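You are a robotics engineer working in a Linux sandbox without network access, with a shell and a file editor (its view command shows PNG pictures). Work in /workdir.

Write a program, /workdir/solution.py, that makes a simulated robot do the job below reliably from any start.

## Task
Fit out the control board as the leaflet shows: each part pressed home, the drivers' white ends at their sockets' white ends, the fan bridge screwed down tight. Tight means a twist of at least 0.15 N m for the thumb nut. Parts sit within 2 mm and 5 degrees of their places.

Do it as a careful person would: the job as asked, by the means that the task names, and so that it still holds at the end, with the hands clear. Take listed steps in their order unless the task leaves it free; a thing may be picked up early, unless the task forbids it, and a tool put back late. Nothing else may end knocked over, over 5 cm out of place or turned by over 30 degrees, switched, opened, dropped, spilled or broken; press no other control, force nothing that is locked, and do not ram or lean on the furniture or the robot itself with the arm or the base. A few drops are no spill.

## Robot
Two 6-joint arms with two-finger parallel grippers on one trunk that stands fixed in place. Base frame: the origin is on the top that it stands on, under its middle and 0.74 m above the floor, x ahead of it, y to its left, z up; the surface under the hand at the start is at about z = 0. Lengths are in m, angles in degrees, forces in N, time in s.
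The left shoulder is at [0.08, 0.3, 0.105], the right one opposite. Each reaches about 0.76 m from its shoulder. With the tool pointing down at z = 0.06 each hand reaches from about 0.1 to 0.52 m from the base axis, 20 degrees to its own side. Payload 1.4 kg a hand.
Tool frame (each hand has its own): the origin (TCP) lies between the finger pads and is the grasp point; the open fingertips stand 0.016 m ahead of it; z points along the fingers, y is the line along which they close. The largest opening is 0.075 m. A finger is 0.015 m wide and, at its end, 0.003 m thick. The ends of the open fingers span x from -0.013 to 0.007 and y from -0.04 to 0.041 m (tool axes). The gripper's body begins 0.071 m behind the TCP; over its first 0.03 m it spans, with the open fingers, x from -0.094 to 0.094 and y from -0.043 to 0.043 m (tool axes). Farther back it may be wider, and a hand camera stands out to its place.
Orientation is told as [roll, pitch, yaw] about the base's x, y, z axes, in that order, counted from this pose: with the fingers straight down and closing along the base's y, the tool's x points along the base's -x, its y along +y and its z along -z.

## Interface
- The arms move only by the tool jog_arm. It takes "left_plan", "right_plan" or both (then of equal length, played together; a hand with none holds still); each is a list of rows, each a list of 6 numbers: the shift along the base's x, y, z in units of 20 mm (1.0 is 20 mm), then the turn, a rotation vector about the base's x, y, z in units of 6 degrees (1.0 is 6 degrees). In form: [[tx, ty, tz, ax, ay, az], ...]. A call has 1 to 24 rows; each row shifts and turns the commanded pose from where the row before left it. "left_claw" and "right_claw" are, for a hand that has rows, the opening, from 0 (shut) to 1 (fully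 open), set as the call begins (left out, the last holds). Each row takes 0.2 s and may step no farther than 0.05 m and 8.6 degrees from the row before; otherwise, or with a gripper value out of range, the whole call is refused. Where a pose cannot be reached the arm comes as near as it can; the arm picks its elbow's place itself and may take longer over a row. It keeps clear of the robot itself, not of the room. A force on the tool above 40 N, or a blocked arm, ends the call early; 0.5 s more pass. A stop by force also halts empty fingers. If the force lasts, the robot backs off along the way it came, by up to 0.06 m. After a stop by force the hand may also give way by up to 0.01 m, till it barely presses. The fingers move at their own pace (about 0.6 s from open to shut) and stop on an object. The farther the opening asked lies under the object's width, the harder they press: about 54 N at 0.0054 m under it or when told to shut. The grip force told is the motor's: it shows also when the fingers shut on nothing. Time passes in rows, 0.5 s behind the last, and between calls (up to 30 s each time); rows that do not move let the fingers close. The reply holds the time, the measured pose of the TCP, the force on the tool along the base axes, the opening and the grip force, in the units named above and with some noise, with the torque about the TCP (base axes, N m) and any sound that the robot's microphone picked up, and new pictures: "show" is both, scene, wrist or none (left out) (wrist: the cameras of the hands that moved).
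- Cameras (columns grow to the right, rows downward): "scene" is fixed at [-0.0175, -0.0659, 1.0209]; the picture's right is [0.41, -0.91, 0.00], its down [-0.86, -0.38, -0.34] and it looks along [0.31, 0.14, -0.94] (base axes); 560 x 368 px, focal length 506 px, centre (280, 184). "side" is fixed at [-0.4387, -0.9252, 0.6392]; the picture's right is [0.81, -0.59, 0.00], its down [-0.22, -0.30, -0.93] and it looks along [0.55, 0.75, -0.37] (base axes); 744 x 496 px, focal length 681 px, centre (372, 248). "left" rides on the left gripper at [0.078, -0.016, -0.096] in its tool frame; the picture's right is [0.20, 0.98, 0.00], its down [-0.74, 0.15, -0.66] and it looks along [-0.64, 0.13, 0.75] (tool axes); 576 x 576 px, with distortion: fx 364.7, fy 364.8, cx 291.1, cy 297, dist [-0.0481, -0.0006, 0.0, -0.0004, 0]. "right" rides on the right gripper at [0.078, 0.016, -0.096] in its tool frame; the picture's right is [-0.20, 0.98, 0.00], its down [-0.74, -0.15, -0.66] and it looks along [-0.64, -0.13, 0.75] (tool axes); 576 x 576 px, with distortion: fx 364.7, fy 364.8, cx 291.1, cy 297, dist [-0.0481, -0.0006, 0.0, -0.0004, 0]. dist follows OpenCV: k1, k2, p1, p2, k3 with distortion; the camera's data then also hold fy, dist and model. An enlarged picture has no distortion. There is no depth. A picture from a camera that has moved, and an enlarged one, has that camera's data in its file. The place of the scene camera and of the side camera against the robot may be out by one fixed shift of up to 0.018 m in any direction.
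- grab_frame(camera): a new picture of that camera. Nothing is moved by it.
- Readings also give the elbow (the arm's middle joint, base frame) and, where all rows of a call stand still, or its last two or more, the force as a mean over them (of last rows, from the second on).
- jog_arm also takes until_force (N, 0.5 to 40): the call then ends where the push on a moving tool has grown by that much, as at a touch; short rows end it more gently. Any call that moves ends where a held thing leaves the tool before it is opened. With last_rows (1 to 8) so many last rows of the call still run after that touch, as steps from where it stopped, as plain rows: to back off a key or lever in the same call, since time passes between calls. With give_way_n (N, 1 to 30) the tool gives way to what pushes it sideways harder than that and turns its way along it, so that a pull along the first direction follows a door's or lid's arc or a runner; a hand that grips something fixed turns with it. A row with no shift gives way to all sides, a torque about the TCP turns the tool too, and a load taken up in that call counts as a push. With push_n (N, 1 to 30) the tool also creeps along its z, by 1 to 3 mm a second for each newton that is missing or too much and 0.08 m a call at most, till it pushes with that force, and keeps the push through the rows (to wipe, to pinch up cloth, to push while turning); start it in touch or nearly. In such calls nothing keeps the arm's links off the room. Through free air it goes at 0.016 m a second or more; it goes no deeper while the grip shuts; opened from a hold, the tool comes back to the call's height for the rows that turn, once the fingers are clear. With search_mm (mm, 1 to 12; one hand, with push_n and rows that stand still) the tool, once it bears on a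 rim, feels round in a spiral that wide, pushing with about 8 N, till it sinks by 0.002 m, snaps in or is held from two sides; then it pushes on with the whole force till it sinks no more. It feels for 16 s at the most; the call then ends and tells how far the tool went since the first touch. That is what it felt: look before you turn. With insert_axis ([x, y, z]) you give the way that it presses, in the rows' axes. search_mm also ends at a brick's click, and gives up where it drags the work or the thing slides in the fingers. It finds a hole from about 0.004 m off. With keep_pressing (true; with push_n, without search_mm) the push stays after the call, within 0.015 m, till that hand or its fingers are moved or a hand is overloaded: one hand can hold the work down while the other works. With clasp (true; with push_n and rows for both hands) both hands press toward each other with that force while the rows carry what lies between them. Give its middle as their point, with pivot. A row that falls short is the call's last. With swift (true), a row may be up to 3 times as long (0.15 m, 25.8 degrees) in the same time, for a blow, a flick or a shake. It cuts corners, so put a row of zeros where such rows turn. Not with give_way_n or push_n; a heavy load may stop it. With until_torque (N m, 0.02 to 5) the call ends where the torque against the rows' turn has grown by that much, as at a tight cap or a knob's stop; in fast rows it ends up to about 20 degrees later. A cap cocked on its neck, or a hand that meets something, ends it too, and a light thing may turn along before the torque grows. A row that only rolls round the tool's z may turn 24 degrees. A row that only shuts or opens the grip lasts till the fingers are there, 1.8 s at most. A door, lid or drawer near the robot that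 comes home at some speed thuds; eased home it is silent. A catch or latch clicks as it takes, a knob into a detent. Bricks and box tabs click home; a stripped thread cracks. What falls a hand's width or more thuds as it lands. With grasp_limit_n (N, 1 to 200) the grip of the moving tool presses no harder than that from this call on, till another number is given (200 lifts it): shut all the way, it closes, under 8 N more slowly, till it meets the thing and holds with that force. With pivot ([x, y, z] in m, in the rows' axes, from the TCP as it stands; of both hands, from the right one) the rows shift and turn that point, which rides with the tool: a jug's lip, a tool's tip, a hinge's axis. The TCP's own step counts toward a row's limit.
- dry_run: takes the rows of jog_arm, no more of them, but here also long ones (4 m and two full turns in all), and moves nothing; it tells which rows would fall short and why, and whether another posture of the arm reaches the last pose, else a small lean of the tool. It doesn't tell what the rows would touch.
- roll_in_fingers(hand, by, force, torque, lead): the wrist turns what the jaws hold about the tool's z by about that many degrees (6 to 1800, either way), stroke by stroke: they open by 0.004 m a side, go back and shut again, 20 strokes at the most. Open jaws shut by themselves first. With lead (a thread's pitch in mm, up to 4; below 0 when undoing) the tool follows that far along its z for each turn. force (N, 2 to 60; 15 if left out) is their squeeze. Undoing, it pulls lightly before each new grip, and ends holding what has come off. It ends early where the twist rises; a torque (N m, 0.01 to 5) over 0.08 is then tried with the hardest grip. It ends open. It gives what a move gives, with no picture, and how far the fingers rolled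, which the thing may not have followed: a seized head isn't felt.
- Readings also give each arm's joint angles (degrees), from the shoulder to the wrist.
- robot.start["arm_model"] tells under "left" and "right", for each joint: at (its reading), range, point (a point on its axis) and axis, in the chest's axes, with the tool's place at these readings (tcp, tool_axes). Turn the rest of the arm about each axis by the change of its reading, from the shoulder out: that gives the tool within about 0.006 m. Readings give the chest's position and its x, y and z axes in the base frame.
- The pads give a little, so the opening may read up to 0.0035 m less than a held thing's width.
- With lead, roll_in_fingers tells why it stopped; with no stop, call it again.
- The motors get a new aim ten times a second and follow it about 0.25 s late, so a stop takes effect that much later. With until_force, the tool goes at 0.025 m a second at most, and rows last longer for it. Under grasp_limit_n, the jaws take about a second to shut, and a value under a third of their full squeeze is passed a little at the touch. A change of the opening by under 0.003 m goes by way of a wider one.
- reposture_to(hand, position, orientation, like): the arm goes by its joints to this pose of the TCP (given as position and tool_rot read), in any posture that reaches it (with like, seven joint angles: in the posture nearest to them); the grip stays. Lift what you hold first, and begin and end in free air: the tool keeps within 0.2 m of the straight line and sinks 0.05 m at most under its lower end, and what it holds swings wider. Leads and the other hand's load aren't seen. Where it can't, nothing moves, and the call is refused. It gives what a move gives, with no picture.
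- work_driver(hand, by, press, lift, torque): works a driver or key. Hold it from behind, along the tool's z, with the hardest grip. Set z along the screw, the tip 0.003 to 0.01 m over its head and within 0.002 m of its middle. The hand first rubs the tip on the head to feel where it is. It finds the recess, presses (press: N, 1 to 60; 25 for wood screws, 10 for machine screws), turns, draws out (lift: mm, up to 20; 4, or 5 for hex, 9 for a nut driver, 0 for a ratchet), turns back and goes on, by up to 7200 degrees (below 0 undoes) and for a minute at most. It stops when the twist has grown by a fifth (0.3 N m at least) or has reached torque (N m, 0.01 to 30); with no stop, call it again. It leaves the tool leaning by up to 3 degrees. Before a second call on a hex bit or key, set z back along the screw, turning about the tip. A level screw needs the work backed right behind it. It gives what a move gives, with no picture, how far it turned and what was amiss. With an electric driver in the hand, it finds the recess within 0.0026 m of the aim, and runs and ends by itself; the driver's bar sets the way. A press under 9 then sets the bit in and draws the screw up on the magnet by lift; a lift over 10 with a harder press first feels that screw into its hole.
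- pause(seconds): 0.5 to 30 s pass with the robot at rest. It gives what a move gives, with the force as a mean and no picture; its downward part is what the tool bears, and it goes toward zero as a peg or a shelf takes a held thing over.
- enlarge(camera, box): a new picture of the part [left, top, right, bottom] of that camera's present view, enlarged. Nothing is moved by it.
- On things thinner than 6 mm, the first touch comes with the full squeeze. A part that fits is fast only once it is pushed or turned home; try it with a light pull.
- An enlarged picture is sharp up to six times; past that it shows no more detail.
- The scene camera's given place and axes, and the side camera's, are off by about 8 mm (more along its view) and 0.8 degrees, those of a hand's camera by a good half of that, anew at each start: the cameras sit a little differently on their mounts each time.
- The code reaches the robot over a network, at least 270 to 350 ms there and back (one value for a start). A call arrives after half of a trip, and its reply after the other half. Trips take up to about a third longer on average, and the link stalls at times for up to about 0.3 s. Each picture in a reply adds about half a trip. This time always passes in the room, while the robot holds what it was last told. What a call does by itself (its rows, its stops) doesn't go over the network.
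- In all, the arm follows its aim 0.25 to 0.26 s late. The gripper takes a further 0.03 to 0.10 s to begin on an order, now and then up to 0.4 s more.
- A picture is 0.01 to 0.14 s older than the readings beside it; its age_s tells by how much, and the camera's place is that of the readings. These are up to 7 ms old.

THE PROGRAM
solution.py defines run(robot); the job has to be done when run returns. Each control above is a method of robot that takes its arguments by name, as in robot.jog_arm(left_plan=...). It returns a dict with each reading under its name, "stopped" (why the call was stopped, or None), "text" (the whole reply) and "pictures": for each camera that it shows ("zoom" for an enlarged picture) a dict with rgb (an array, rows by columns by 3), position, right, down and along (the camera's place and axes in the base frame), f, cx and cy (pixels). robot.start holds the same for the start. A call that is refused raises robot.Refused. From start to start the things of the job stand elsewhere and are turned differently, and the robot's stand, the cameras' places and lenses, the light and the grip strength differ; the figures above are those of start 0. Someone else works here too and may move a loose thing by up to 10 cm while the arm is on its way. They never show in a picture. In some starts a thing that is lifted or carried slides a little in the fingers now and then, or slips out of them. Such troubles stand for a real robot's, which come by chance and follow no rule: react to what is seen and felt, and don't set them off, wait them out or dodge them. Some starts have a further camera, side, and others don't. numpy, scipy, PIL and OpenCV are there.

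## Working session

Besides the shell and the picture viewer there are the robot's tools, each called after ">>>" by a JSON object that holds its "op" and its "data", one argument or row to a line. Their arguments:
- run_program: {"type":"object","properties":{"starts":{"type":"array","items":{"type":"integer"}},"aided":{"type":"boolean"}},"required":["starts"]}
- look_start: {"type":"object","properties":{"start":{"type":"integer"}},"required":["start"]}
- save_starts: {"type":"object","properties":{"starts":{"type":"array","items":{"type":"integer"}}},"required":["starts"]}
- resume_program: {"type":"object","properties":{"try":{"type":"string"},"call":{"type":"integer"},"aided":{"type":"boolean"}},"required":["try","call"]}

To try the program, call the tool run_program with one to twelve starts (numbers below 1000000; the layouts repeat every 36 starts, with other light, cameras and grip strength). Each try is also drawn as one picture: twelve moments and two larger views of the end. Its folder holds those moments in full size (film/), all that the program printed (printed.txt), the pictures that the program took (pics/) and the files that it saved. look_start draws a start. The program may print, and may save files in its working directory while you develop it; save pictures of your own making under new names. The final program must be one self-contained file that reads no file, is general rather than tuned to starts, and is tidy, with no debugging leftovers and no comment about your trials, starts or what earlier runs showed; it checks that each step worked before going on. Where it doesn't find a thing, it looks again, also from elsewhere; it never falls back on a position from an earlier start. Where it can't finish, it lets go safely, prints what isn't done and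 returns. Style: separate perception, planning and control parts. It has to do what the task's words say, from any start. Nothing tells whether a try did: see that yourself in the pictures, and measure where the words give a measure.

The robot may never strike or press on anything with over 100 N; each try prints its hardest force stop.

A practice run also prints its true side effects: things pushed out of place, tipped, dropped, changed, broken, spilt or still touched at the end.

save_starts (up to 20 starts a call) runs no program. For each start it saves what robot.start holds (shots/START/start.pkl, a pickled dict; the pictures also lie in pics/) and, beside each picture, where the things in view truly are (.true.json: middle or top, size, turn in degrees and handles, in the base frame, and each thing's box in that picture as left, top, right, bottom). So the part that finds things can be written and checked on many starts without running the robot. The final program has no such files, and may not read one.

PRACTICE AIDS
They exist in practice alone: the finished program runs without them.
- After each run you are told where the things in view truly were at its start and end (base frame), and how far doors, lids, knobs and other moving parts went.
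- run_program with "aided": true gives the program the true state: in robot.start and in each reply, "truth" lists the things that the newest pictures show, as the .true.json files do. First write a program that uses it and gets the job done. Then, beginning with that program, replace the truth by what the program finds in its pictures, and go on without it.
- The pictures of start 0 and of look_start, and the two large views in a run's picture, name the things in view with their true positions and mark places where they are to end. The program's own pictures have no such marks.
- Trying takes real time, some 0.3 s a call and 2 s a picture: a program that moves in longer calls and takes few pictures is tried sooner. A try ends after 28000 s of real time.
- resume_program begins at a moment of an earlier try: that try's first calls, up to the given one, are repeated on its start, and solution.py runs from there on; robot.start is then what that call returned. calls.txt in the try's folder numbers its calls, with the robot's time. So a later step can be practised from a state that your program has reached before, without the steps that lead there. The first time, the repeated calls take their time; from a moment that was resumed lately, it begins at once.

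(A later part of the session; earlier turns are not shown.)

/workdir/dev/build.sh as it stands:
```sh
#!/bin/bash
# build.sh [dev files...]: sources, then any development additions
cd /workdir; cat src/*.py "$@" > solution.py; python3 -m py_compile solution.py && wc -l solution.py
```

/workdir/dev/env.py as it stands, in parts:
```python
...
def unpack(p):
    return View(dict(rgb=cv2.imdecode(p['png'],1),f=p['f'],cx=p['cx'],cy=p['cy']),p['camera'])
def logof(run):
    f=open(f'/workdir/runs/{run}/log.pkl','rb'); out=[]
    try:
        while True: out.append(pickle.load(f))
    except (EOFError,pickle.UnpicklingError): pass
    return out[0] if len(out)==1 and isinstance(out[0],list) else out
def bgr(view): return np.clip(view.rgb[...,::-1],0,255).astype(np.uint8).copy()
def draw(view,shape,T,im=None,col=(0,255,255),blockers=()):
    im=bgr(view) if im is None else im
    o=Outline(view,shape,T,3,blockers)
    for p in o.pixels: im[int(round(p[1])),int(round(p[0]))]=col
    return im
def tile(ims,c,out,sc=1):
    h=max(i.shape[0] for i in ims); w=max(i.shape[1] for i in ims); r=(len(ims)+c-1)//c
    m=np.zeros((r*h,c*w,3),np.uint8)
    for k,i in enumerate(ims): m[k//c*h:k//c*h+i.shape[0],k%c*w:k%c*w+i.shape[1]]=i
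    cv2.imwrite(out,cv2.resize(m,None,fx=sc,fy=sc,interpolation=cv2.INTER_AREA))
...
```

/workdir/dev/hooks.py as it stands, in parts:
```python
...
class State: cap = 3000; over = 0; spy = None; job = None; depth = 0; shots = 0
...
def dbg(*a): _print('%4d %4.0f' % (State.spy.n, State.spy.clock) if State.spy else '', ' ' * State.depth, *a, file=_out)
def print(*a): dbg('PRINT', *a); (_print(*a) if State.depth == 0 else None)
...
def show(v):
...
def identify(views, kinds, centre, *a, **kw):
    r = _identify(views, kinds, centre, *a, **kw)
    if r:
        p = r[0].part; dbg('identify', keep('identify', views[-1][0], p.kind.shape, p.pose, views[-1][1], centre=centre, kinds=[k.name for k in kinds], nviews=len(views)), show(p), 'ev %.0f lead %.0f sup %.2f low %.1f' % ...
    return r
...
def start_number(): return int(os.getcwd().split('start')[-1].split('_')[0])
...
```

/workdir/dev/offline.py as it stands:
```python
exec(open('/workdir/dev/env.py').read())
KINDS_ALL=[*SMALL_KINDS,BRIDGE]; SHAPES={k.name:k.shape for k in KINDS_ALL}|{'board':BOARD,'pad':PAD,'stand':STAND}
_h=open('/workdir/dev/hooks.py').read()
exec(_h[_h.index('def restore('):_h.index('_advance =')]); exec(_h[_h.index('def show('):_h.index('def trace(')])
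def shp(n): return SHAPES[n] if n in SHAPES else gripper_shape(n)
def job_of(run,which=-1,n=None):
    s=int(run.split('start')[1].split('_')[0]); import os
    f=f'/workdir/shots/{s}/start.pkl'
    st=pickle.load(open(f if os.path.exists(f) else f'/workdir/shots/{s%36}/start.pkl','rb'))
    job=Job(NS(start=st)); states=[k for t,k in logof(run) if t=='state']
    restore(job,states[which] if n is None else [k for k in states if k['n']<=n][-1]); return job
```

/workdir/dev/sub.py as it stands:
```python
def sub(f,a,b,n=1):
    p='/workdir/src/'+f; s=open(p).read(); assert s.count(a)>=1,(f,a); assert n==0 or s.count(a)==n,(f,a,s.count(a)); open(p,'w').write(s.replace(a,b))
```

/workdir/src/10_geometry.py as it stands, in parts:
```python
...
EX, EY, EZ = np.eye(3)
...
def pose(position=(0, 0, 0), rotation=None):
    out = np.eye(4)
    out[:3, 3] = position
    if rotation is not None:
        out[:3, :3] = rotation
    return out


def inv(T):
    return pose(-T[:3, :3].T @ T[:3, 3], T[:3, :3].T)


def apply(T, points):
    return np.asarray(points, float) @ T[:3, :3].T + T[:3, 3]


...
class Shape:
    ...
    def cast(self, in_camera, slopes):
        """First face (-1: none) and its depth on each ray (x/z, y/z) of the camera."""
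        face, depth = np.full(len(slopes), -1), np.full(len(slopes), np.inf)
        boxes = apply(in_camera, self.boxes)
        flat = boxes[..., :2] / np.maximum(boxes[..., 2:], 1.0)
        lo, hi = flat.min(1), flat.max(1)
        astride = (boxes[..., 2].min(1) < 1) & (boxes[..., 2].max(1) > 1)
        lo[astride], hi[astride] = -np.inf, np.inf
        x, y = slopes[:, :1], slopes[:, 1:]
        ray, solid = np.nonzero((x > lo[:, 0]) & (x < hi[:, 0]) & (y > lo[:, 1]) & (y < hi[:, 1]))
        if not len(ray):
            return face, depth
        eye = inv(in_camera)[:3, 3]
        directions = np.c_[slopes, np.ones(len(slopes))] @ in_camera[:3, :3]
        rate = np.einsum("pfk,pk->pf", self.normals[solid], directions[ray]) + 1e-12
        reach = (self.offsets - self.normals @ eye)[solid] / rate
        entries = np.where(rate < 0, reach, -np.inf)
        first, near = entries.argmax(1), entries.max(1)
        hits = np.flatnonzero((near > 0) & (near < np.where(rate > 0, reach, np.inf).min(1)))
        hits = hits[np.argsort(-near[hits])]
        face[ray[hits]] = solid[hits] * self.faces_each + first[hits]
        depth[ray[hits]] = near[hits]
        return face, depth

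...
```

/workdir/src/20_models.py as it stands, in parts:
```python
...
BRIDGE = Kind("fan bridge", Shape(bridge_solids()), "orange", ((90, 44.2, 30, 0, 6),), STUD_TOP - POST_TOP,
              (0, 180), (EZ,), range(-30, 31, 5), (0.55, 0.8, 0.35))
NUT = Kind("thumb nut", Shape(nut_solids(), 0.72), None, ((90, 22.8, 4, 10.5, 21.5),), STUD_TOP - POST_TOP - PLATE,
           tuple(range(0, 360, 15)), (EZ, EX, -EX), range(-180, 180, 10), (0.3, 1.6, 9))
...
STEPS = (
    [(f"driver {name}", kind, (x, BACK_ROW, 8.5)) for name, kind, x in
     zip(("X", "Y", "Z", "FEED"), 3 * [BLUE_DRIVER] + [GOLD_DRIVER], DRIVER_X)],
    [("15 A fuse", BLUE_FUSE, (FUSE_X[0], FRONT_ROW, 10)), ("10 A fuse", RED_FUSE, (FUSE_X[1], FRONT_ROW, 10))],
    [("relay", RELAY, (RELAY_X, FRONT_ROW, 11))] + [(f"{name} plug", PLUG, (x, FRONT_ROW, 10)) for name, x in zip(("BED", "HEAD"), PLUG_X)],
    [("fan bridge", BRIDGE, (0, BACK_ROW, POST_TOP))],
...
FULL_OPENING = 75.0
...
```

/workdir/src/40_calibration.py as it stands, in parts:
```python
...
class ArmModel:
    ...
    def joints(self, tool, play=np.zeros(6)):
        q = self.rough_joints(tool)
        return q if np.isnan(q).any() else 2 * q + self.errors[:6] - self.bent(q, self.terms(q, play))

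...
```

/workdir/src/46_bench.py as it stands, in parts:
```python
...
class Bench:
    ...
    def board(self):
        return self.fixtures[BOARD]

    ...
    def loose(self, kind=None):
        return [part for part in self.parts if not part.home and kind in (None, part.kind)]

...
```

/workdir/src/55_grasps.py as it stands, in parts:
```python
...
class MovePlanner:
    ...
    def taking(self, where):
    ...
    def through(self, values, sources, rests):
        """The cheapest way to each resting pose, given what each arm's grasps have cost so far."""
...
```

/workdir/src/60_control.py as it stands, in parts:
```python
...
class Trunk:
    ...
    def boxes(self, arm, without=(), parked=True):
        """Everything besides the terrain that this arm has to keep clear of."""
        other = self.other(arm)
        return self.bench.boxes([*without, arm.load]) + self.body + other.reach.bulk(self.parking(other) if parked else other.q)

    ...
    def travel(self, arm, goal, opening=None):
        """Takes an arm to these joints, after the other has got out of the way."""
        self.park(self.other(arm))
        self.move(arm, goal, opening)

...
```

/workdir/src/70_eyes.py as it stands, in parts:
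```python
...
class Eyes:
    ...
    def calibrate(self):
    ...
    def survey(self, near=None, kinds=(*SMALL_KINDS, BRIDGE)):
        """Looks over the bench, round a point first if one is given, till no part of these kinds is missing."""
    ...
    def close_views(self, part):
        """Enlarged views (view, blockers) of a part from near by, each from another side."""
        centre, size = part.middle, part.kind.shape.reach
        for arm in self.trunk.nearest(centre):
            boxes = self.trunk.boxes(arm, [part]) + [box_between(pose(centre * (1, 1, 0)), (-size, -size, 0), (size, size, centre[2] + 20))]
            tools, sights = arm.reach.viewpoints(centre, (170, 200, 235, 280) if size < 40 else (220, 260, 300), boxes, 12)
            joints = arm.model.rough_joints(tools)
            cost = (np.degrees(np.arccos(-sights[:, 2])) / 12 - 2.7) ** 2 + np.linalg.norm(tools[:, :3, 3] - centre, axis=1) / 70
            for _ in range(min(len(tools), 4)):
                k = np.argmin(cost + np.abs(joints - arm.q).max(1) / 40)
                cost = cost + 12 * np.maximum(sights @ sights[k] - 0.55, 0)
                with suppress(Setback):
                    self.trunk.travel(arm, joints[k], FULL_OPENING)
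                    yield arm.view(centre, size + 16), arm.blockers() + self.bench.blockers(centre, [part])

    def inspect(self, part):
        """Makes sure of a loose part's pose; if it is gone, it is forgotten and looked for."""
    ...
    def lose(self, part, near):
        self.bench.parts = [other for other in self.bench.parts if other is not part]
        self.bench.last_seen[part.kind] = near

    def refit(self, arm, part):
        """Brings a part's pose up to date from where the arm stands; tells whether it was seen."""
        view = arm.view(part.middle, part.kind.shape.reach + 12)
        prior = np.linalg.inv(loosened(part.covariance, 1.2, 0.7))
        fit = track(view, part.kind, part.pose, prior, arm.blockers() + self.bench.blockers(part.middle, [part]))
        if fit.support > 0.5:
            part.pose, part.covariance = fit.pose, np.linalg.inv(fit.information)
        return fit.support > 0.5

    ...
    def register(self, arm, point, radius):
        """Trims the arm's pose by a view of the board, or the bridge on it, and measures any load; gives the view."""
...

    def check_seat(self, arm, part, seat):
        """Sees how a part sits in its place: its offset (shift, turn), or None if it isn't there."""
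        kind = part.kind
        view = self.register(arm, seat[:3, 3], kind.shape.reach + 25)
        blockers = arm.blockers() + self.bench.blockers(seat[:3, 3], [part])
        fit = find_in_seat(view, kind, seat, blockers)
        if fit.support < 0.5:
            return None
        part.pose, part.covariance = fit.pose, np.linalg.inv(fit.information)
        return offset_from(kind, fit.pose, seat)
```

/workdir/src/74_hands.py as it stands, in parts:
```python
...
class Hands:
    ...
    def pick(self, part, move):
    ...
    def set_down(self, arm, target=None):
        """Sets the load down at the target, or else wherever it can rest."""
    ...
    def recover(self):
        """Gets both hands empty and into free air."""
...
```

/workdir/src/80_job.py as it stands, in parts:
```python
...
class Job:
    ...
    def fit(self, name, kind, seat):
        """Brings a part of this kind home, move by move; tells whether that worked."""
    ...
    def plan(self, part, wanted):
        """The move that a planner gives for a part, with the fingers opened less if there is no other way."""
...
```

View /workdir/tmp/a.png

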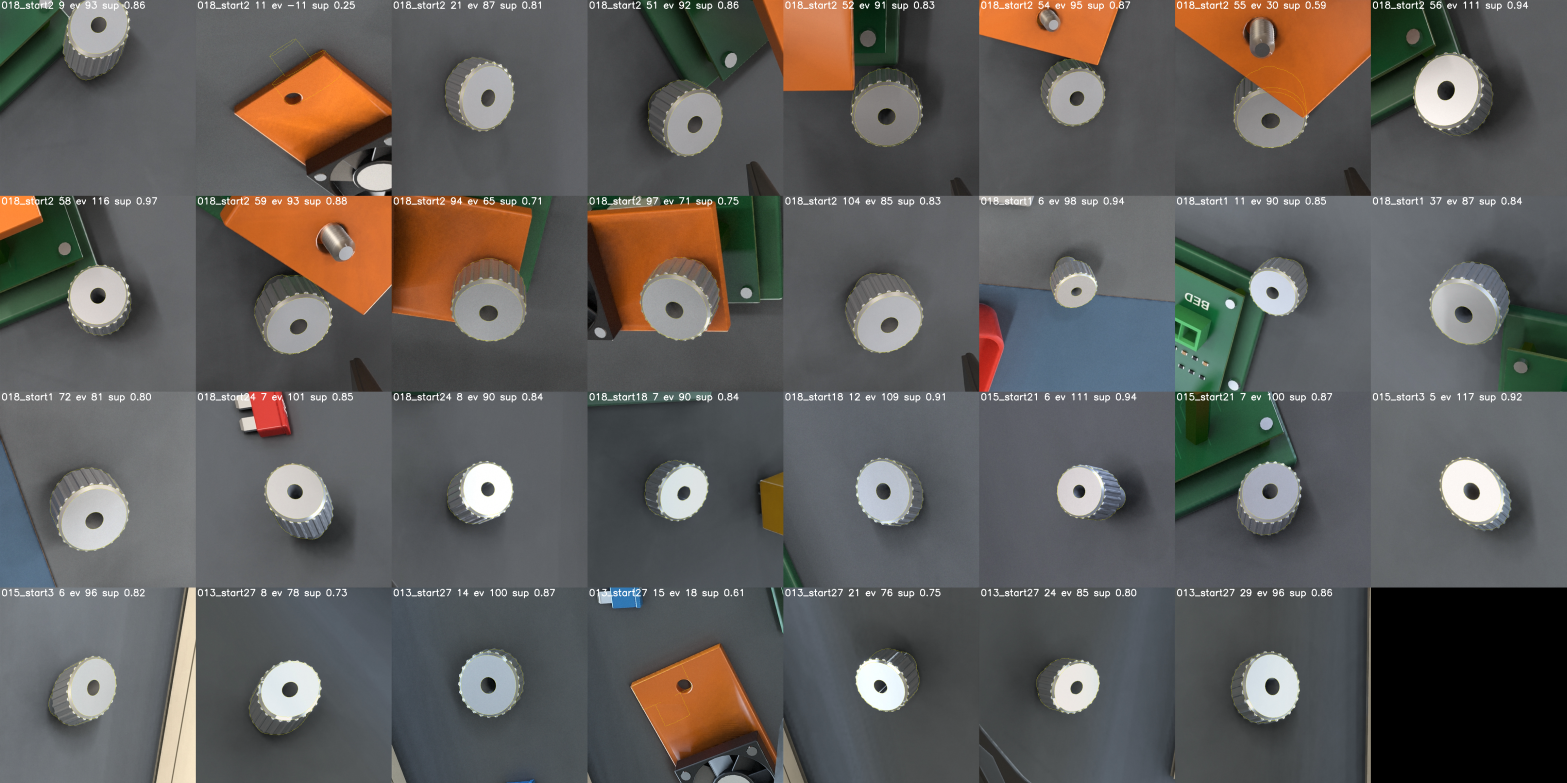

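```bash
cd /workdir; python3 - <<'EOF'
exec(open('/workdir/dev/offline.py').read())
L={k['n']:k for t,k in logof('018_start2') if t=='fit'}; ims=[]
for n in (52,55,59):
    k=L[n]; v=unpack(k['view']); print([(a,np.round(w[:3,3])) for a,w in k['blockers']])
    im=bgr(v)
    for a,w in k['blockers']:
        if a in('fan bridge','board'): draw(v,shp(a),w,im)
    ims.append(im)
tile(ims,3,'tmp/a.png',0.7)
job=job_of('018_start2',2); print([show(p) for p in job.bench.parts if p.kind is BRIDGE], job.bench.board[:3,3])
EOF
```

```text
[(75, array([ 414., -122.,   80.])), ('plug', array([ 446., -177.,   13.])), ('fan bridge', array([395.,   3.,  47.])), ('board', array([365.,   3.,  16.]))]
[(75, array([ 420., -119.,   77.])), ('plug', array([ 446., -177.,   13.])), ('fan bridge', array([395.,   3.,  47.])), ('board', array([365.,   3.,  16.]))]
[(75, array([ 405., -130.,   68.])), ('plug', array([ 446., -177.,   13.])), ('fan bridge', array([395.,   3.,  47.])), ('board', array([365.,   3.,  16.]))]
['fan bridge@[395.   3.  54.] up[ 0. -0.  1.]'] [365.01   2.6   15.6 ]
```

View /workdir/tmp/a.png

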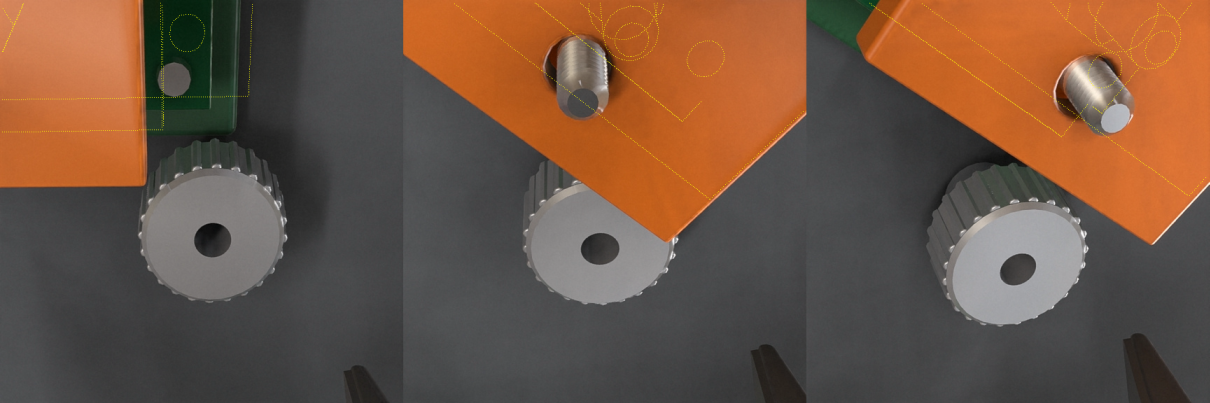

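```bash
cd /workdir; for r in 014_start0 014_start1 014_start2 014_start4 018_start1 018_start2 018_start18 018_start24; do echo == $r; awk '/> insert|> screw_down/{f=1; s=$5} /board #|bridge #/{if(f){printf "%s %s | ", s, substr($0,index($0,"["),index($0,"]")-index($0,"[")+1); f=0}}' runs/$r/debug.txt; echo; grep 'refit #' runs/$r/debug.txt | sed 's/.*\[\(.*\)\].*/\1/' | awk '{printf "%.0f ", sqrt($1*$1+$2*$2+$3*$3)}'; echo; done; head -5 runs/018_start2/debug.txt
```

```text
== 014_start0
left [ 0.5  1.  -0.8] | right [ 1.1 -0.8 -1.1] | left [ 1.1 -0.6 -0.3] | right [ 0.7 -0.7 -1. ] | right [ 1.4 -0.3  0.7] | right [ 0.8 -0.4  0.6] | 
1 5 8 2 5 2 2 2 1 
== 014_start1
left [-0.1 -0.2 -0.7] | right [ 0.8 -0.9  0.2] | 
1 1 1 0 1 1 0 1 0 1 1 1 1 
== 014_start2
left [-0.1 -0.  -0.4] | 
0 1 1 1 1 1 0 1 1 1 1 1 3 5 3 6 3 3 3 3 3 3 3 3 3 3 3 
== 014_start4
left [ 1.5  0.9 -0.4] | left [-0.9 -1.2 -0.6] | right [-0.5  1.2 -0.3] | right [-0.3  1.  -0.4] | left [-0.8 -1.  -0.5] | right [ 0.6 -0.4 -0.3] | right [ 0.2 -0.1 -0.1] | left [-0.2 -0.5  0.3] | right [ 1.3 -0.9  0.1] | right [-0.3  1.3  0.2] | right [0.  1.  0.3] | left [-1.  -0.8 -0.1] | right [ 0.6 -0.7 -0.1] | 
1 1 3 1 2 2 1 2 2 3 1 1 2 1 1 1 2 1 5 
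== 018_start1
left [ 1.9  1.1 -0.2] | left [-0.2 -0.2 -0.5] | thumb [-0.5 -1.  -0. ] | right [ 0.5 -0.1  0.3] | thumb [ 1.1 -0.6  0.2] | 
1 1 1 
== 018_start2
left [ 0.2 -0.  -0.2] | left [-0.2 -0.7 -0.9] | thumb [-1.3 -0.5 -0.3] | thumb [-1.  -0.3 -0.4] | thumb [0. 0. 0.] | right [ 1.8 -0.5 -2.6] | thumb [-2.1  1.6 -2.2] | 
1 3 3 
== 018_start18
left [ 1.3  1.2 -1.2] | left [-0.1  0.  -2.2] | left [ 2.2  1.6 -2. ] | 
2 3 1 4 
== 018_start24
left [-0.4 -1.1  0.1] | left [ 0.7  0.7 -0.7] | left [-0.3 -0.2 -0.6] | right [-0.1 -0.2 -0.5] | right [ 0.4 -0.  -0.9] | 
1 1 1 1 1 1 1 2 1 
  45  130  calibrate  -> None  (cpu 31)
  45  130  > survey 
  47  136   chart #1 [ 268. -232.  296.]
  48  136   identify #2 blue driver@[205.  75.  19.] up[ 0. -0.  1.] ev 575 lead 304 sup 0.88 low 7.5
  49  136   identify #3 blue fuse@[240. -86.   8.] up[-0.  1.  0.] ev 150 lead 51 sup 0.81 low 5.7
```

```bash
cd /workdir; python3 - <<'EOF'
exec(open('/workdir/dev/sub.py').read())
sub('10_geometry.py','''        astride = (boxes[..., 2].min(1) < 1) & (boxes[..., 2].max(1) > 1)
        lo[astride], hi[astride] = -np.inf, np.inf
''','')
sub('70_eyes.py','''                    self.trunk.travel(arm, joints[k], FULL_OPENING)
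                    yield''','''                    self.trunk.travel(arm, joints[k], FULL_OPENING)
                    self.anchor(arm, centre)
                    yield''')
sub('70_eyes.py','''        view = arm.view(part.middle, part.kind.shape.reach + 12)
''','''        self.anchor(arm, part.middle)
        view = arm.view(part.middle, part.kind.shape.reach + 12)
''')
sub('70_eyes.py','''    def check_seat(self''','''    def anchor(self, arm, point):
        """At a point near the board, trims the arm's pose by the board if that is in sight."""
        local = apply(inv(self.bench.board), point)
        if np.all(np.abs(local[:2]) < (135, 100)):
            with suppress(Setback):
                self.register(arm, apply(self.bench.board, np.clip(local, (-80, -45, 0), (80, 50, 0))), 60)

    def check_seat(self''')
EOF
cat > dev/e7.py <<'EOF'
State.cap = 3600
_carry_out = Job.carry_out
def tip(job, nut, ups):
    job.eyes.inspect(nut)
    def wanted(pl):
        ms = [m for m in pl.through(*pl.taking(nut.pose), ups) if m.cost < np.inf]
        return min(ms, key=lambda m: m.cost, default=None)
    move = job.plan(nut, wanted)
    arm = job.hands.pick(nut, move)
    rests, NUT.rests = NUT.rests, ups
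    try: job.hands.set_down(arm, move.target)
    finally: NUT.rests = rests
def carry_out(self):
    if start_number() >= 36: return _carry_out(self)
    self.eyes.calibrate(); self.eyes.survey()
    a, b = self.bench.loose(NUT)
    for nut, ups in ((a, (EX, -EX)), (b, (EX, -EX)), (b, (-EZ,))):
        try: tip(self, nut, ups)
        except Setback as e: print('tip', e); self.hands.recover()
    for nut in self.bench.loose(NUT):
        for sight in itertools.islice(self.eyes.close_views(nut), 3): identify([sight], [NUT], nut.middle, guess=nut)
    olds = self.bench.loose(NUT)
    for nut in olds: self.eyes.lose(nut, nut.middle)
    self.eyes.survey(olds[0].middle, [NUT])
    for nut in olds:
        if all(np.linalg.norm(p.middle - nut.middle) > 15 for p in self.bench.loose(NUT)): self.bench.parts.append(nut); dbg('READDED', show(nut))
    self.bench.last_seen.clear()
    for k in (3, 4):
        for name, kind, place in STEPS[k]: self.fit(name, kind, self.bench.board @ pose(place))
Job.carry_out = carry_out
EOF
dev/build.sh dev/hooks.py dev/e7.py
```

```text
2726 solution.py
```

>>> {"op": "run_program", "data": {
  "starts": [54,68,39,4]
}}

```text
start 54: the program ran to its end; ended at 2356 s after 939 calls; force stops 2, the hardest at 40 N; side effects: none; picture: runs/019_start54/film.png
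truly, at the start (base frame, m): fan bridge middle [0.384, 0.22, 0.008], turned -98.0 degrees; stepper driver middle [0.309, 0.255, 0.014], turned -119.0 degrees; stepper driver middle [0.177, 0.091, 0.012], turned 118.0 degrees; stepper driver middle [0.234, 0.175, 0.017], turned -58.0 degrees; stepper driver middle [0.348, 0.065, 0.018], turned 43.0 degrees; terminal plug middle [0.445, -0.041, 0.009], turned 174.0 degrees; terminal plug middle [0.291, -0.332, 0.012], turned 8.0 degrees; blade fuse middle [0.25, -0.101, 0.002], turned 96.0 degrees; blade fuse middle [0.522, -0.257, 0.002], turned 106.0 degrees; plug-in relay middle [0.45, -0.156, 0.017], turned 107.0 degrees; thumb nut middle [0.396, -0.147, 0.011], turned -106.0 degrees; thumb nut middle [0.228, -0.029, 0.011], turned -15.0 degrees; parts stand middle [0.29, -0.23, 0.008], turned -90.0 degrees; magnifying glass middle [0.57, 0.33, 0.009], turned 176.0 degrees; antistatic pad middle [0.248, 0.235, 0.003], turned -90.0 degrees; turntable platter middle [0.408, 0.465, 0.018], turned 20.0 degrees
truly, at the end (base frame, m): fan bridge middle [0.384, 0.22, 0.008], turned -98.0 degrees; stepper driver middle [0.377, 0.0, 0.029], turned -89.0 degrees; stepper driver middle [0.377, 0.03, 0.029], turned -91.0 degrees; stepper driver middle [0.377, -0.03, 0.03], turned -89.0 degrees; stepper driver middle [0.348, 0.083, 0.017], turned -68.0 degrees; terminal plug middle [0.445, -0.041, 0.009], turned 174.0 degrees; terminal plug middle [0.291, -0.332, 0.012], turned 8.0 degrees; blade fuse middle [0.25, -0.101, 0.002], turned 96.0 degrees; blade fuse middle [0.522, -0.257, 0.002], turned 106.0 degrees; plug-in relay middle [0.45, -0.156, 0.017], turned 107.0 degrees; thumb nut middle [0.396, -0.147,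 0.011], turned -106.0 degrees; thumb nut middle [0.228, -0.029, 0.011], turned -15.0 degrees; scrap tray middle [0.275, -0.42, 0.014], turned -90.0 degrees; planet gear middle [0.258, 0.401, 0.007], turned -24.0 degrees; planet gear middle [0.276, 0.476, 0.007], turned -46.0 degrees; new hotend middle [0.268, -0.527, 0.011], turned -96.0 degrees
Not done: driver FEED, 15 A fuse, 10 A fuse, relay, BED plug, HEAD plug, fan bridge, left nut, right nut

start 68: the program ran to its end; ended at 2222 s after 822 calls; force stops 24, the hardest at 46 N; side effects: none; picture: runs/019_start68/film.png
truly, at the start (base frame, m): fan bridge middle [0.444, 0.118, 0.008], turned -68.0 degrees; stepper driver middle [0.346, 0.136, 0.012], turned -20.0 degrees; stepper driver middle [0.259, 0.109, 0.012], turned -123.0 degrees; stepper driver middle [0.264, 0.248, 0.017], turned -35.0 degrees; stepper driver middle [0.353, 0.057, 0.018], turned -33.0 degrees; terminal plug middle [0.247, -0.032, 0.006], turned 109.0 degrees; terminal plug middle [0.167, -0.233, 0.012], turned 41.0 degrees; blade fuse middle [0.484, -0.046, 0.002], turned 79.0 degrees; blade fuse middle [0.327, -0.205, 0.007], turned 32.0 degrees; plug-in relay middle [0.437, -0.116, 0.017], turned 27.0 degrees; thumb nut middle [0.208, -0.207, 0.011], turned 6.0 degrees; thumb nut middle [0.23, 0.017, 0.011], turned -129.0 degrees; parts stand middle [0.318, -0.259, 0.008], turned -86.0 degrees; antistatic pad middle [0.299, 0.245, 0.003], turned -65.0 degrees; magnifying glass middle [0.57, 0.33, 0.009], turned 176.0 degrees; turntable platter middle [0.408, 0.465, 0.018], turned 20.0 degrees
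truly, at the end (base frame, m): fan bridge middle [0.444, 0.118, 0.008], turned -68.0 degrees; stepper driver middle [0.377, 0.03, 0.03], turned -90.0 degrees; stepper driver middle [0.377, 0.0, 0.029], turned -91.0 degrees; stepper driver middle [0.377, -0.03, 0.029], turned -91.0 degrees; stepper driver middle [0.356, 0.082, 0.017], turned -103.0 degrees; terminal plug middle [0.247, -0.032, 0.006], turned 109.0 degrees; terminal plug middle [0.167, -0.233, 0.012], turned 41.0 degrees; blade fuse middle [0.484, -0.046, 0.002], turned 79.0 degrees; blade fuse middle [0.327, -0.205, 0.007], turned 32.0 degrees; plug-in relay middle [0.437, -0.116, 0.017], turned 27.0 degrees; thumb nut middle [0.208, -0.207, 0.011], turned 6.0 degrees; thumb nut middle [0.23, 0.017, 0.011], turned -129.0 degrees; scrap tray middle [0.275, -0.42, 0.014], turned -90.0 degrees; new hotend middle [0.268, -0.527, 0.011], turned -96.0 degrees; planet gear middle [0.258, 0.551, 0.007], turned -68.0 degrees; turntable platter middle [0.408, 0.465, 0.018], turned 20.0 degrees
Not done: driver FEED, 15 A fuse, 10 A fuse, relay, BED plug, HEAD plug, fan bridge, left nut, right nut

start 39: the program ran to its end; ended at 2044 s after 880 calls; force stops 0; side effects: none; picture: runs/019_start39/film.png
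truly, at the start (base frame, m): fan bridge middle [0.413, 0.196, 0.008], turned -97.0 degrees; stepper driver middle [0.377, 0.235, 0.008], turned -9.0 degrees; stepper driver middle [0.222, 0.129, 0.012], turned 27.0 degrees; stepper driver middle [0.264, 0.347, 0.012], turned -108.0 degrees; stepper driver middle [0.319, 0.168, 0.017], turned 143.0 degrees; terminal plug middle [0.477, -0.263, 0.012], turned -100.0 degrees; terminal plug middle [0.437, -0.141, 0.012], turned -30.0 degrees; blade fuse middle [0.229, -0.028, 0.002], turned -6.0 degrees; blade fuse middle [0.403, -0.234, 0.005], turned 101.0 degrees; plug-in relay middle [0.252, -0.229, 0.011], turned 20.0 degrees; thumb nut middle [0.453, -0.057, 0.011], turned -98.0 degrees; thumb nut middle [0.171, -0.075, 0.011], turned 57.0 degrees; parts stand middle [0.355, -0.256, 0.008], turned -74.0 degrees; antistatic pad middle [0.3, 0.23, 0.003], turned -93.0 degrees; magnifying glass middle [0.57, 0.33, 0.009], turned 176.0 degrees; turntable platter middle [0.408, 0.465, 0.018], turned 20.0 degrees
truly, at the end (base frame, m): fan bridge middle [0.377, -0.016, 0.054], turned -90.0 degrees; stepper driver middle [0.377, 0.0, 0.029], turned -90.0 degrees; stepper driver middle [0.377, 0.03, 0.029], turned -91.0 degrees; stepper driver middle [0.377, -0.03, 0.029], turned -89.0 degrees; stepper driver middle [0.377, -0.06, 0.029], turned -89.0 degrees; terminal plug middle [0.319, 0.021, 0.029], turned -90.0 degrees; terminal plug middle [0.319, 0.053, 0.029], turned -89.0 degrees; blade fuse middle [0.319, -0.012, 0.029], turned 90.0 degrees; blade fuse middle [0.319, -0.045, 0.028], turned 90.0 degrees; plug-in relay middle [0.319, -0.081, 0.035], turned -90.0 degrees; thumb nut middle [0.377, 0.061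, 0.063], turned 135.0 degrees; thumb nut middle [0.377, -0.091, 0.063], turned 27.0 degrees; scrap tray middle [0.275, -0.42, 0.014], turned -90.0 degrees; planet gear middle [0.258, 0.401, 0.007], turned -24.0 degrees; planet gear middle [0.276, 0.476, 0.007], turned -46.0 degrees; new hotend middle [0.268, -0.527, 0.011], turned -96.0 degrees
The board is fitted out.

start 4: the program crashed; ended at 377 s after 138 calls; force stops 0; side effects: none; picture: runs/019_start4/film.png
truly, at the start (base frame, m): fan bridge middle [0.455, 0.178, 0.008], turned -85.0 degrees; stepper driver middle [0.328, 0.307, 0.017], turned 65.0 degrees; stepper driver middle [0.083, 0.116, 0.012], turned 82.0 degrees; stepper driver middle [0.109, 0.158, 0.012], turned -40.0 degrees; stepper driver middle [0.285, 0.132, 0.012], turned -139.0 degrees; terminal plug middle [0.103, -0.058, 0.012], turned -161.0 degrees; terminal plug middle [0.371, -0.204, 0.012], turned -120.0 degrees; blade fuse middle [0.216, -0.087, 0.002], turned -69.0 degrees; blade fuse middle [0.426, -0.159, 0.002], turned 50.0 degrees; plug-in relay middle [0.479, -0.093, 0.017], turned 153.0 degrees; thumb nut middle [0.163, -0.182, 0.011], turned 71.0 degrees; thumb nut middle [0.447, -0.333, 0.011], turned -173.0 degrees; antistatic pad middle [0.318, 0.252, 0.003], turned -90.0 degrees; parts stand middle [0.29, -0.23, 0.008], turned -90.0 degrees; magnifying glass middle [0.57, 0.33, 0.009], turned 176.0 degrees; turntable platter middle [0.408, 0.465, 0.018], turned 20.0 degrees
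truly, at the end (base frame, m): fan bridge middle [0.455, 0.178, 0.008], turned -85.0 degrees; stepper driver middle [0.328, 0.307, 0.017], turned 65.0 degrees; stepper driver middle [0.083, 0.116, 0.012], turned 82.0 degrees; stepper driver middle [0.109, 0.158, 0.012], turned -40.0 degrees; stepper driver middle [0.285, 0.132, 0.012], turned -139.0 degrees; terminal plug middle [0.103, -0.058, 0.012], turned -161.0 degrees; terminal plug middle [0.371, -0.204, 0.012], turned -120.0 degrees; blade fuse middle [0.216, -0.087, 0.002], turned -69.0 degrees; blade fuse middle [0.426, -0.159, 0.002], turned 50.0 degrees; plug-in relay middle [0.479, -0.093, 0.017], turned 153.0 degrees; thumb nut middle [0.17, -0.182, 0.011], turned 10.0 degrees; thumb nut middle [0.186, 0.026, 0.011], turned 151.0 degrees; scrap tray middle [0.275, -0.42, 0.014], turned -90.0 degrees; planet gear middle [0.258, 0.401, 0.007], turned -24.0 degrees; planet gear middle [0.276, 0.476, 0.007], turned -46.0 degrees; new hotend middle [0.268, -0.527, 0.011], turned -96.0 degrees
Traceback (most recent call last):
  File "solution.py", line 2693, in run
    try: _run(Spy(robot))
         ~~~~^^^^^^^^^^^^
  File "solution.py", line 2550, in run
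    job.carry_out()
    ~~~~~~~~~~~~~^^
  File "solution.py", line 2714, in carry_out
    try: tip(self, nut, ups)
         ~~~^^^^^^^^^^^^^^^^
  File "solution.py", line 2705, in tip
    arm = job.hands.pick(nut, move)
  File "solution.py", line 2616, in g
    try: r = f(self, *a, **k)
             ~^^^^^^^^^^^^^^^
  File "solution.py", line 2196, in pick
    arm = self.reach_round(part, move)
  File "solution.py", line 2616, in g
    try: r = f(self, *a, **k)
             ~^^^^^^^^^^^^^^^
  File "solution.py", line 2171, in reach_round
    arm, opening, part.pose = self.trunk.arms[move.arm], move.width + move.spare, move.source
                                              ^^^^^^^^
AttributeError: 'NoneType' object has no attribute 'arm'
```

```bash
cd /workdir; sed -n '/fit driver FEED/,$p' runs/019_start54/debug.txt | cut -c1-200 | head -70
```

```text
 338  780  > fit driver FEED gold driver [391.2 -57.3  24.1]
 338  780   > advance gold driver@[362.  68.  18.] up[-0. -0.  1.] [391.2 -57.3  24.1]
 341  789    board #111 [0.8 1.  0.7] sup 0.80 n 2274
 342  789    identify #112 gold driver@[361.  68.  18.] up[-0. -0.  1.] ev 251 lead 76 sup 0.71 low 6.3
 342  789    plan gold driver@[361.  68.  18.] up[-0. -0.  1.]  -> Move(12.3 L w15+11 lean -35>-35 [160.  75.] up[ 0. -0.  1.] org[ 8.   0.  22.2])  (cpu 9)
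 342  789    > pick gold driver@[361.  68.  18.] up[-0. -0.  1.] Move(12.3 L w15+11 lean -35>-35 [160.  75.] up[ 0. -0.  1.] org[ 8.   0.  22.2])
 344  806      board #113 [0.7 0.8 0.3] sup 0.74 n 2310
 345  806      refit #114 [ 0.1 -0.1  0.1  0.1  0.1 -0. ] sup 0.77
 348  813      lower 34.90 -> None z 34.8 F[-0.8  1.2  1.8] gap 25.9 
 348  813     reach_round gold driver@[361.  68.  18.] up[-0. -0.  1.] Move(12.3 L w15+11 lean -35>-35 [160.  75.] up[ 0. -0.  1.] org[ 8.   0.  22.2]) -> left err [-0.2  0.2 -0.1  0.3 -0.   0.1] 
 356  831    SETBACK in pick gold driver@[361.  68.  18.] up[-0. -0.  1.] Move(12.3 L w15+11 lean -35>-35 [160.  75.] up[ 0. -0.  1.] org[ 8.   0.  22.2]) : the gold driver is caught
 356  831   PRINT driver FEED: the gold driver is caught; trying again
 356  831   > recover 
 358  834   > advance gold driver@[359.  74.  18.] up[-0.1 -0.1  1. ] [391.2 -57.3  24.1]
 360  838    board #115 [-0.5 -0.4  0.3] sup 0.79 n 2134
 361  838    identify #116 gold driver@[357.  74.  18.] up[-0. -0.  1.] ev 338 lead 115 sup 0.78 low 6.2
 361  838    plan gold driver@[357.  74.  18.] up[-0. -0.  1.]  -> Move(3.2 R w15+11 lean -20>-20 final up[0. 0. 1.] org[ 6.4 -0.  23.1])  (cpu 9)
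 361  838    > pick gold driver@[357.  74.  18.] up[-0. -0.  1.] Move(3.2 R w15+11 lean -20>-20 final up[0. 0. 1.] org[ 6.4 -0.  23.1])
 365  865      board #117 [-0.2  1.3 -0.9] sup 0.81 n 1749
 366  865      refit #118 [0.  0.1 0.2 0.4 0.2 0.1] sup 0.80
 376  882      lower 36.19 -> None z 35.5 F[-3.9 -5.2  0.7] gap 26.3 
 376  882     reach_round gold driver@[357.  74.  18.] up[-0. -0.  1.] Move(3.2 R w15+11 lean -20>-20 final up[0. 0. 1.] org[ 6.4 -0.  23.1]) -> right err [-0.2  0.  -0.7 -0.   0.1 -0.1] 
 382  896     measure_load #119 [ 0.3  0.2  0.8  2.2 -2.6 -0.1] sup 0.59
 382  896    pick -> right F[-5.8 -7.1 -1. ] gap 12.9 
 382  896    > insert right [391.2 -57.3  24.1]
 383  901       [jog_arm] stopped in row 14 (right hand): the force on the tool passed its limit at 40 N (the readings are from after the stop); the commanded pose is now the measured one
 383  901      SETBACK in jog ([ 50.63  59.89  34.14  86.34  73.55 -67.13] [ 49.81  55.59  37.13  86.16  74.67 -64.19] [ 49.17  50.17  41.33  85.96  75.6  -60.2 ]) None : the right arm stopped early: 
 383  901   PRINT driver FEED: the right arm stopped early: stopped in row 14 (right hand): the force on the tool passed its limit at 40 N (the readings are from after the stop); the commanded pose is
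 383  901   > recover 
 390  913   > advance gold driver@[359.  72.  17.] up[-0.   0.1  1. ] [391.2 -57.3  24.1]
 394  922    board #120 [1.  1.3 0.8] sup 0.79 n 2249
 395  922    identify #121 gold driver@[357.  72.  18.] up[ 0. -0.  1.] ev 388 lead 107 sup 0.85 low 6.1
 395  922    plan gold driver@[357.  72.  18.] up[ 0. -0.  1.]  -> Move(3.2 R w15+11 lean -35>-35 final up[0. 0. 1.] org[ 8.  -0.  20.7])  (cpu 8)
 395  922    > pick gold driver@[357.  72.  18.] up[ 0. -0.  1.] Move(3.2 R w15+11 lean -35>-35 final up[0. 0. 1.] org[ 8.  -0.  20.7])
 398  944      board #122 [ 0.8  1.1 -1. ] sup 0.80 n 1770
 399  944      refit #123 [-0.1 -0.3  0.4  0.4  0.3 -0. ] sup 0.86
 407  958      lower 34.05 -> None z 34.5 F[-2.9 -3.2  0.5] gap 26.3 
 407  958     reach_round gold driver@[357.  72.  18.] up[ 0. -0.  1.] Move(3.2 R w15+11 lean -35>-35 final up[0. 0. 1.] org[ 8.  -0.  20.7]) -> right err [ 1.2  0.7  0.5  0.  -0.4 -0.3] 
 415  976    SETBACK in pick gold driver@[357.  72.  18.] up[ 0. -0.  1.] Move(3.2 R w15+11 lean -35>-35 final up[0. 0. 1.] org[ 8.  -0.  20.7]) : the gold driver is caught
 415  976   PRINT driver FEED: the gold driver is caught; trying again
 415  976   > recover 
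 417  980   > advance gold driver@[356.  73.  19.] up[-0.  -0.2  1. ] [391.2 -57.3  24.1]
 420  988    board #124 [1.1 1.1 0.5] sup 0.78 n 2302
 421  988    identify #125 gold driver@[357.  74.  18.] up[ 0. -0.  1.] ev 325 lead 77 sup 0.85 low 6.4
 423  998    board #126 [-1.9  0.6  1. ] sup 0.79 n 1704
 424  998    identify #127 gold driver@[357.  74.  17.] up[-0. -0.  1.] ev 652 lead 176 sup 0.85 low 5.8
 424  998    plan gold driver@[357.  74.  18.] up[-0. -0.  1.]  -> Move(3.1 R w15+11 lean -35>-35 final up[0. 0. 1.] org[ 8.  -0.  20.7])  (cpu 10)
 424  998    > pick gold driver@[357.  74.  18.] up[-0. -0.  1.] Move(3.1 R w15+11 lean -35>-35 final up[0. 0. 1.] org[ 8.  -0.  20.7])
 427 1031      board #128 [ 0.5  1.3 -1.2] sup 0.80 n 1818
 428 1031      refit #129 [ 0.1 -0.2  0.5 -0.1  0.1  0.1] sup 0.84
 436 1045      lower 33.65 -> None z 34.2 F[-1.8 -0.9  1.7] gap 25.9 
 436 1045     reach_round gold driver@[357.  74.  18.] up[-0. -0.  1.] Move(3.1 R w15+11 lean -35>-35 final up[0. 0. 1.] org[ 8.  -0.  20.7]) -> right err [-0.6 -0.2  0.5  0.1  0.1 -0.1] 
 444 1062    SETBACK in pick gold driver@[357.  74.  18.] up[-0. -0.  1.] Move(3.1 R w15+11 lean -35>-35 final up[0. 0. 1.] org[ 8.  -0.  20.7]) : the gold driver is caught
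 444 1062   PRINT driver FEED: the gold driver is caught; trying again
 444 1062   > recover 
 446 1066   > advance gold driver@[356.  75.  19.] up[ 0.  -0.2  1. ] [391.2 -57.3  24.1]
 449 1074    board #130 [0.6 0.7 0.8] sup 0.78 n 2281
 450 1074    identify #131 gold driver@[357.  75.  18.] up[ 0. -0.  1.] ev 329 lead 69 sup 0.83 low 6.3
 452 1084    board #132 [-2.1  0.2  0.8] sup 0.79 n 1726
 453 1084    identify #133 gold driver@[357.  75.  18.] up[ 0. -0.  1.] ev 676 lead 209 sup 0.84 low 6.2
 453 1084    plan gold driver@[357.  75.  18.] up[ 0. -0.  1.]  -> Move(2.9 L w15+11 lean -25>-25 final up[0. 0. 1.] org[ 5.   0.  22.8])  (cpu 9)
 453 1084    > pick gold driver@[357.  75.  18.] up[ 0. -0.  1.] Move(2.9 L w15+11 lean -25>-25 final up[0. 0. 1.] org[ 5.   0.  22.8])
 455 1108      board #134 [-0.2  3.1 -0.1] sup 0.79 n 1912
 456 1108      refit #135 [-0.1 -0.2  0.2  0.4  0.3  0.4] sup 0.83
 463 1122      lower 34.91 -> None z 34.6 F[-0.7  0.5  0.4] gap 25.9 
 463 1122     reach_round gold driver@[357.  75.  18.] up[ 0. -0.  1.] Move(2.9 L w15+11 lean -25>-25 final up[0. 0. 1.] org[ 5.   0.  22.8]) -> left err [-0.9  0.  -0.3  1.1 -0.4  0.3] 
 471 1140    SETBACK in pick gold driver@[357.  75.  18.] up[ 0. -0.  1.] Move(2.9 L w15+11 lean -25>-25 final up[0. 0. 1.] org[ 5.   0.  22.8]) : the gold driver is caught
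 471 1140   PRINT driver FEED: the gold driver is caught; trying again
 471 1140   > recover 
 473 1144   > advance gold driver@[359.  76.  18.] up[ 0.1 -0.1  1. ] [391.2 -57.3  24.1]
```

```bash
cd /workdir; cat > dev/calls.py <<'EOF'
exec(open('/workdir/dev/offline.py').read())
run,side,a,b=sys.argv[1],sys.argv[2],int(sys.argv[3]),int(sys.argv[4])
for t,k in logof(run):
    if t=='call' and a<=k['n']<=b:
        r=k['reply']; rows=k['args'].get(side+'_plan')
        if side+'_position' in r: print(k['n'],k['name'][:3],len(rows or []),np.round(np.sum(rows,0)[:3]*20,1) if rows else '',np.round(np.array(r[side+'_position'])*1000,1),r[side+'_tool_rot'],r[side+'_contact_force'],r[side+'_finger_gap'],'STOP' if r['stopped'] else '')
EOF
grep -n 'gold' runs/019_start68/debug.txt | cut -c1-200 | head -30; cat runs/019_start39/printed.txt
```

```text
14:  60  146   identify #12 gold driver@[348.  55.  18.] up[ 0. -0.  1.] ev 341 lead 55 sup 0.83 low 6.4
112: 175  411  > fit driver FEED gold driver [373.2 -61.7  24.1]
113: 175  411   > advance gold driver@[348.  55.  18.] up[ 0. -0.  1.] [373.2 -61.7  24.1]
115: 178  415    identify #59 gold driver@[349.  55.  18.] up[-0. -0.  1.] ev 325 lead 74 sup 0.87 low 6.6
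116: 178  415    plan gold driver@[349.  55.  18.] up[-0. -0.  1.]  -> Move(4.1 R w20+11 lean 0>0 final up[0. 0. 1.] org[ 0.  0. 21.])  (cpu 9)
117: 178  415    > pick gold driver@[349.  55.  18.] up[-0. -0.  1.] Move(4.1 R w20+11 lean 0>0 final up[0. 0. 1.] org[ 0.  0. 21.])
121: 187  450     reach_round gold driver@[349.  55.  18.] up[-0. -0.  1.] Move(4.1 R w20+11 lean 0>0 final up[0. 0. 1.] org[ 0.  0. 21.]) -> right err [ 0.2 -0.8  0.2  0.2  0.2 -0. ] 
140: 209  492   > advance gold driver@[348.  65.  20.] up[-0.1  0.2  1. ] [373.2 -61.7  24.1]
142: 214  502    identify #63 gold driver@[348.  63.  18.] up[-0.  0.  1.] ev 339 lead 84 sup 0.88 low 6.5
144: 217  512    identify #65 gold driver@[349.  62.  18.] up[-0. -0.  1.] ev 683 lead 96 sup 0.88 low 6.5
145: 217  512    plan gold driver@[349.  62.  18.] up[-0. -0.  1.]  -> Move(2.7 R w15+11 lean -25>-25 final up[0. 0. 1.] org[ 5.   0.  22.8])  (cpu 10)
146: 217  512    > pick gold driver@[349.  62.  18.] up[-0. -0.  1.] Move(2.7 R w15+11 lean -25>-25 final up[0. 0. 1.] org[ 5.   0.  22.8])
150: 226  552     reach_round gold driver@[349.  62.  18.] up[-0. -0.  1.] Move(2.7 R w15+11 lean -25>-25 final up[0. 0. 1.] org[ 5.   0.  22.8]) -> right err [-0.4  0.   0.5 -0.  -0.3 -0.1] 
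162: 244  590   > advance gold driver@[345.  68.  19.] up[ 0.1 -0.   1. ] [373.2 -61.7  24.1]
164: 249  600    identify #69 gold driver@[346.  67.  18.] up[ 0. -0.  1.] ev 386 lead 67 sup 0.83 low 6.4
165: 249  600    plan gold driver@[346.  67.  18.] up[ 0. -0.  1.]  -> Move(3.3 L w15+11 lean -35>-35 final up[0. 0. 1.] org[ 8.  -0.  22.2])  (cpu 10)
166: 249  600    > pick gold driver@[346.  67.  18.] up[ 0. -0.  1.] Move(3.3 L w15+11 lean -35>-35 final up[0. 0. 1.] org[ 8.  -0.  22.2])
170: 258  630     reach_round gold driver@[346.  67.  18.] up[ 0. -0.  1.] Move(3.3 L w15+11 lean -35>-35 final up[0. 0. 1.] org[ 8.  -0.  22.2]) -> left err [ 0.4  0.7 -1.2  0.2 -0.4  0.3] 
171: 266  648    SETBACK in pick gold driver@[346.  67.  18.] up[ 0. -0.  1.] Move(3.3 L w15+11 lean -35>-35 final up[0. 0. 1.] org[ 8.  -0.  22.2]) : the gold driver is caught
172: 266  648   PRINT driver FEED: the gold driver is caught; trying again
174: 268  651   > advance gold driver@[345.  68.  18.] up[ 0.1 -0.1  1. ] [373.2 -61.7  24.1]
176: 271  654    identify #73 gold driver@[345.  67.  18.] up[ 0. -0.  1.] ev 296 lead 55 sup 0.84 low 6.8
177: 271  654    plan gold driver@[345.  67.  18.] up[ 0. -0.  1.]  -> Move(3.0 R w15+11 lean -25>-25 final up[0. 0. 1.] org[ 5.   0.  22.8])  (cpu 7)
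178: 271  654    > pick gold driver@[345.  67.  18.] up[ 0. -0.  1.] Move(3.0 R w15+11 lean -25>-25 final up[0. 0. 1.] org[ 5.   0.  22.8])
182: 279  682     reach_round gold driver@[345.  67.  18.] up[ 0. -0.  1.] Move(3.0 R w15+11 lean -25>-25 final up[0. 0. 1.] org[ 5.   0.  22.8]) -> right err [-0.9  0.1  0.3 -0.1  0.1 -0.1] 
183: 287  700    SETBACK in pick gold driver@[345.  67.  18.] up[ 0. -0.  1.] Move(3.0 R w15+11 lean -25>-25 final up[0. 0. 1.] org[ 5.   0.  22.8]) : the gold driver is caught
184: 287  700   PRINT driver FEED: the gold driver is caught; trying again
186: 289  704   > advance gold driver@[343.  70.  18.] up[ 0.2 -0.1  1. ] [373.2 -61.7  24.1]
188: 293  713    identify #77 gold driver@[345.  68.  18.] up[ 0. -0.  1.] ev 404 lead 83 sup 0.86 low 6.2
190: 296  723    identify #79 gold driver@[345.  68.  18.] up[ 0. -0.  1.] ev 713 lead 158 sup 0.80 low 6.1
The board is fitted out.
```

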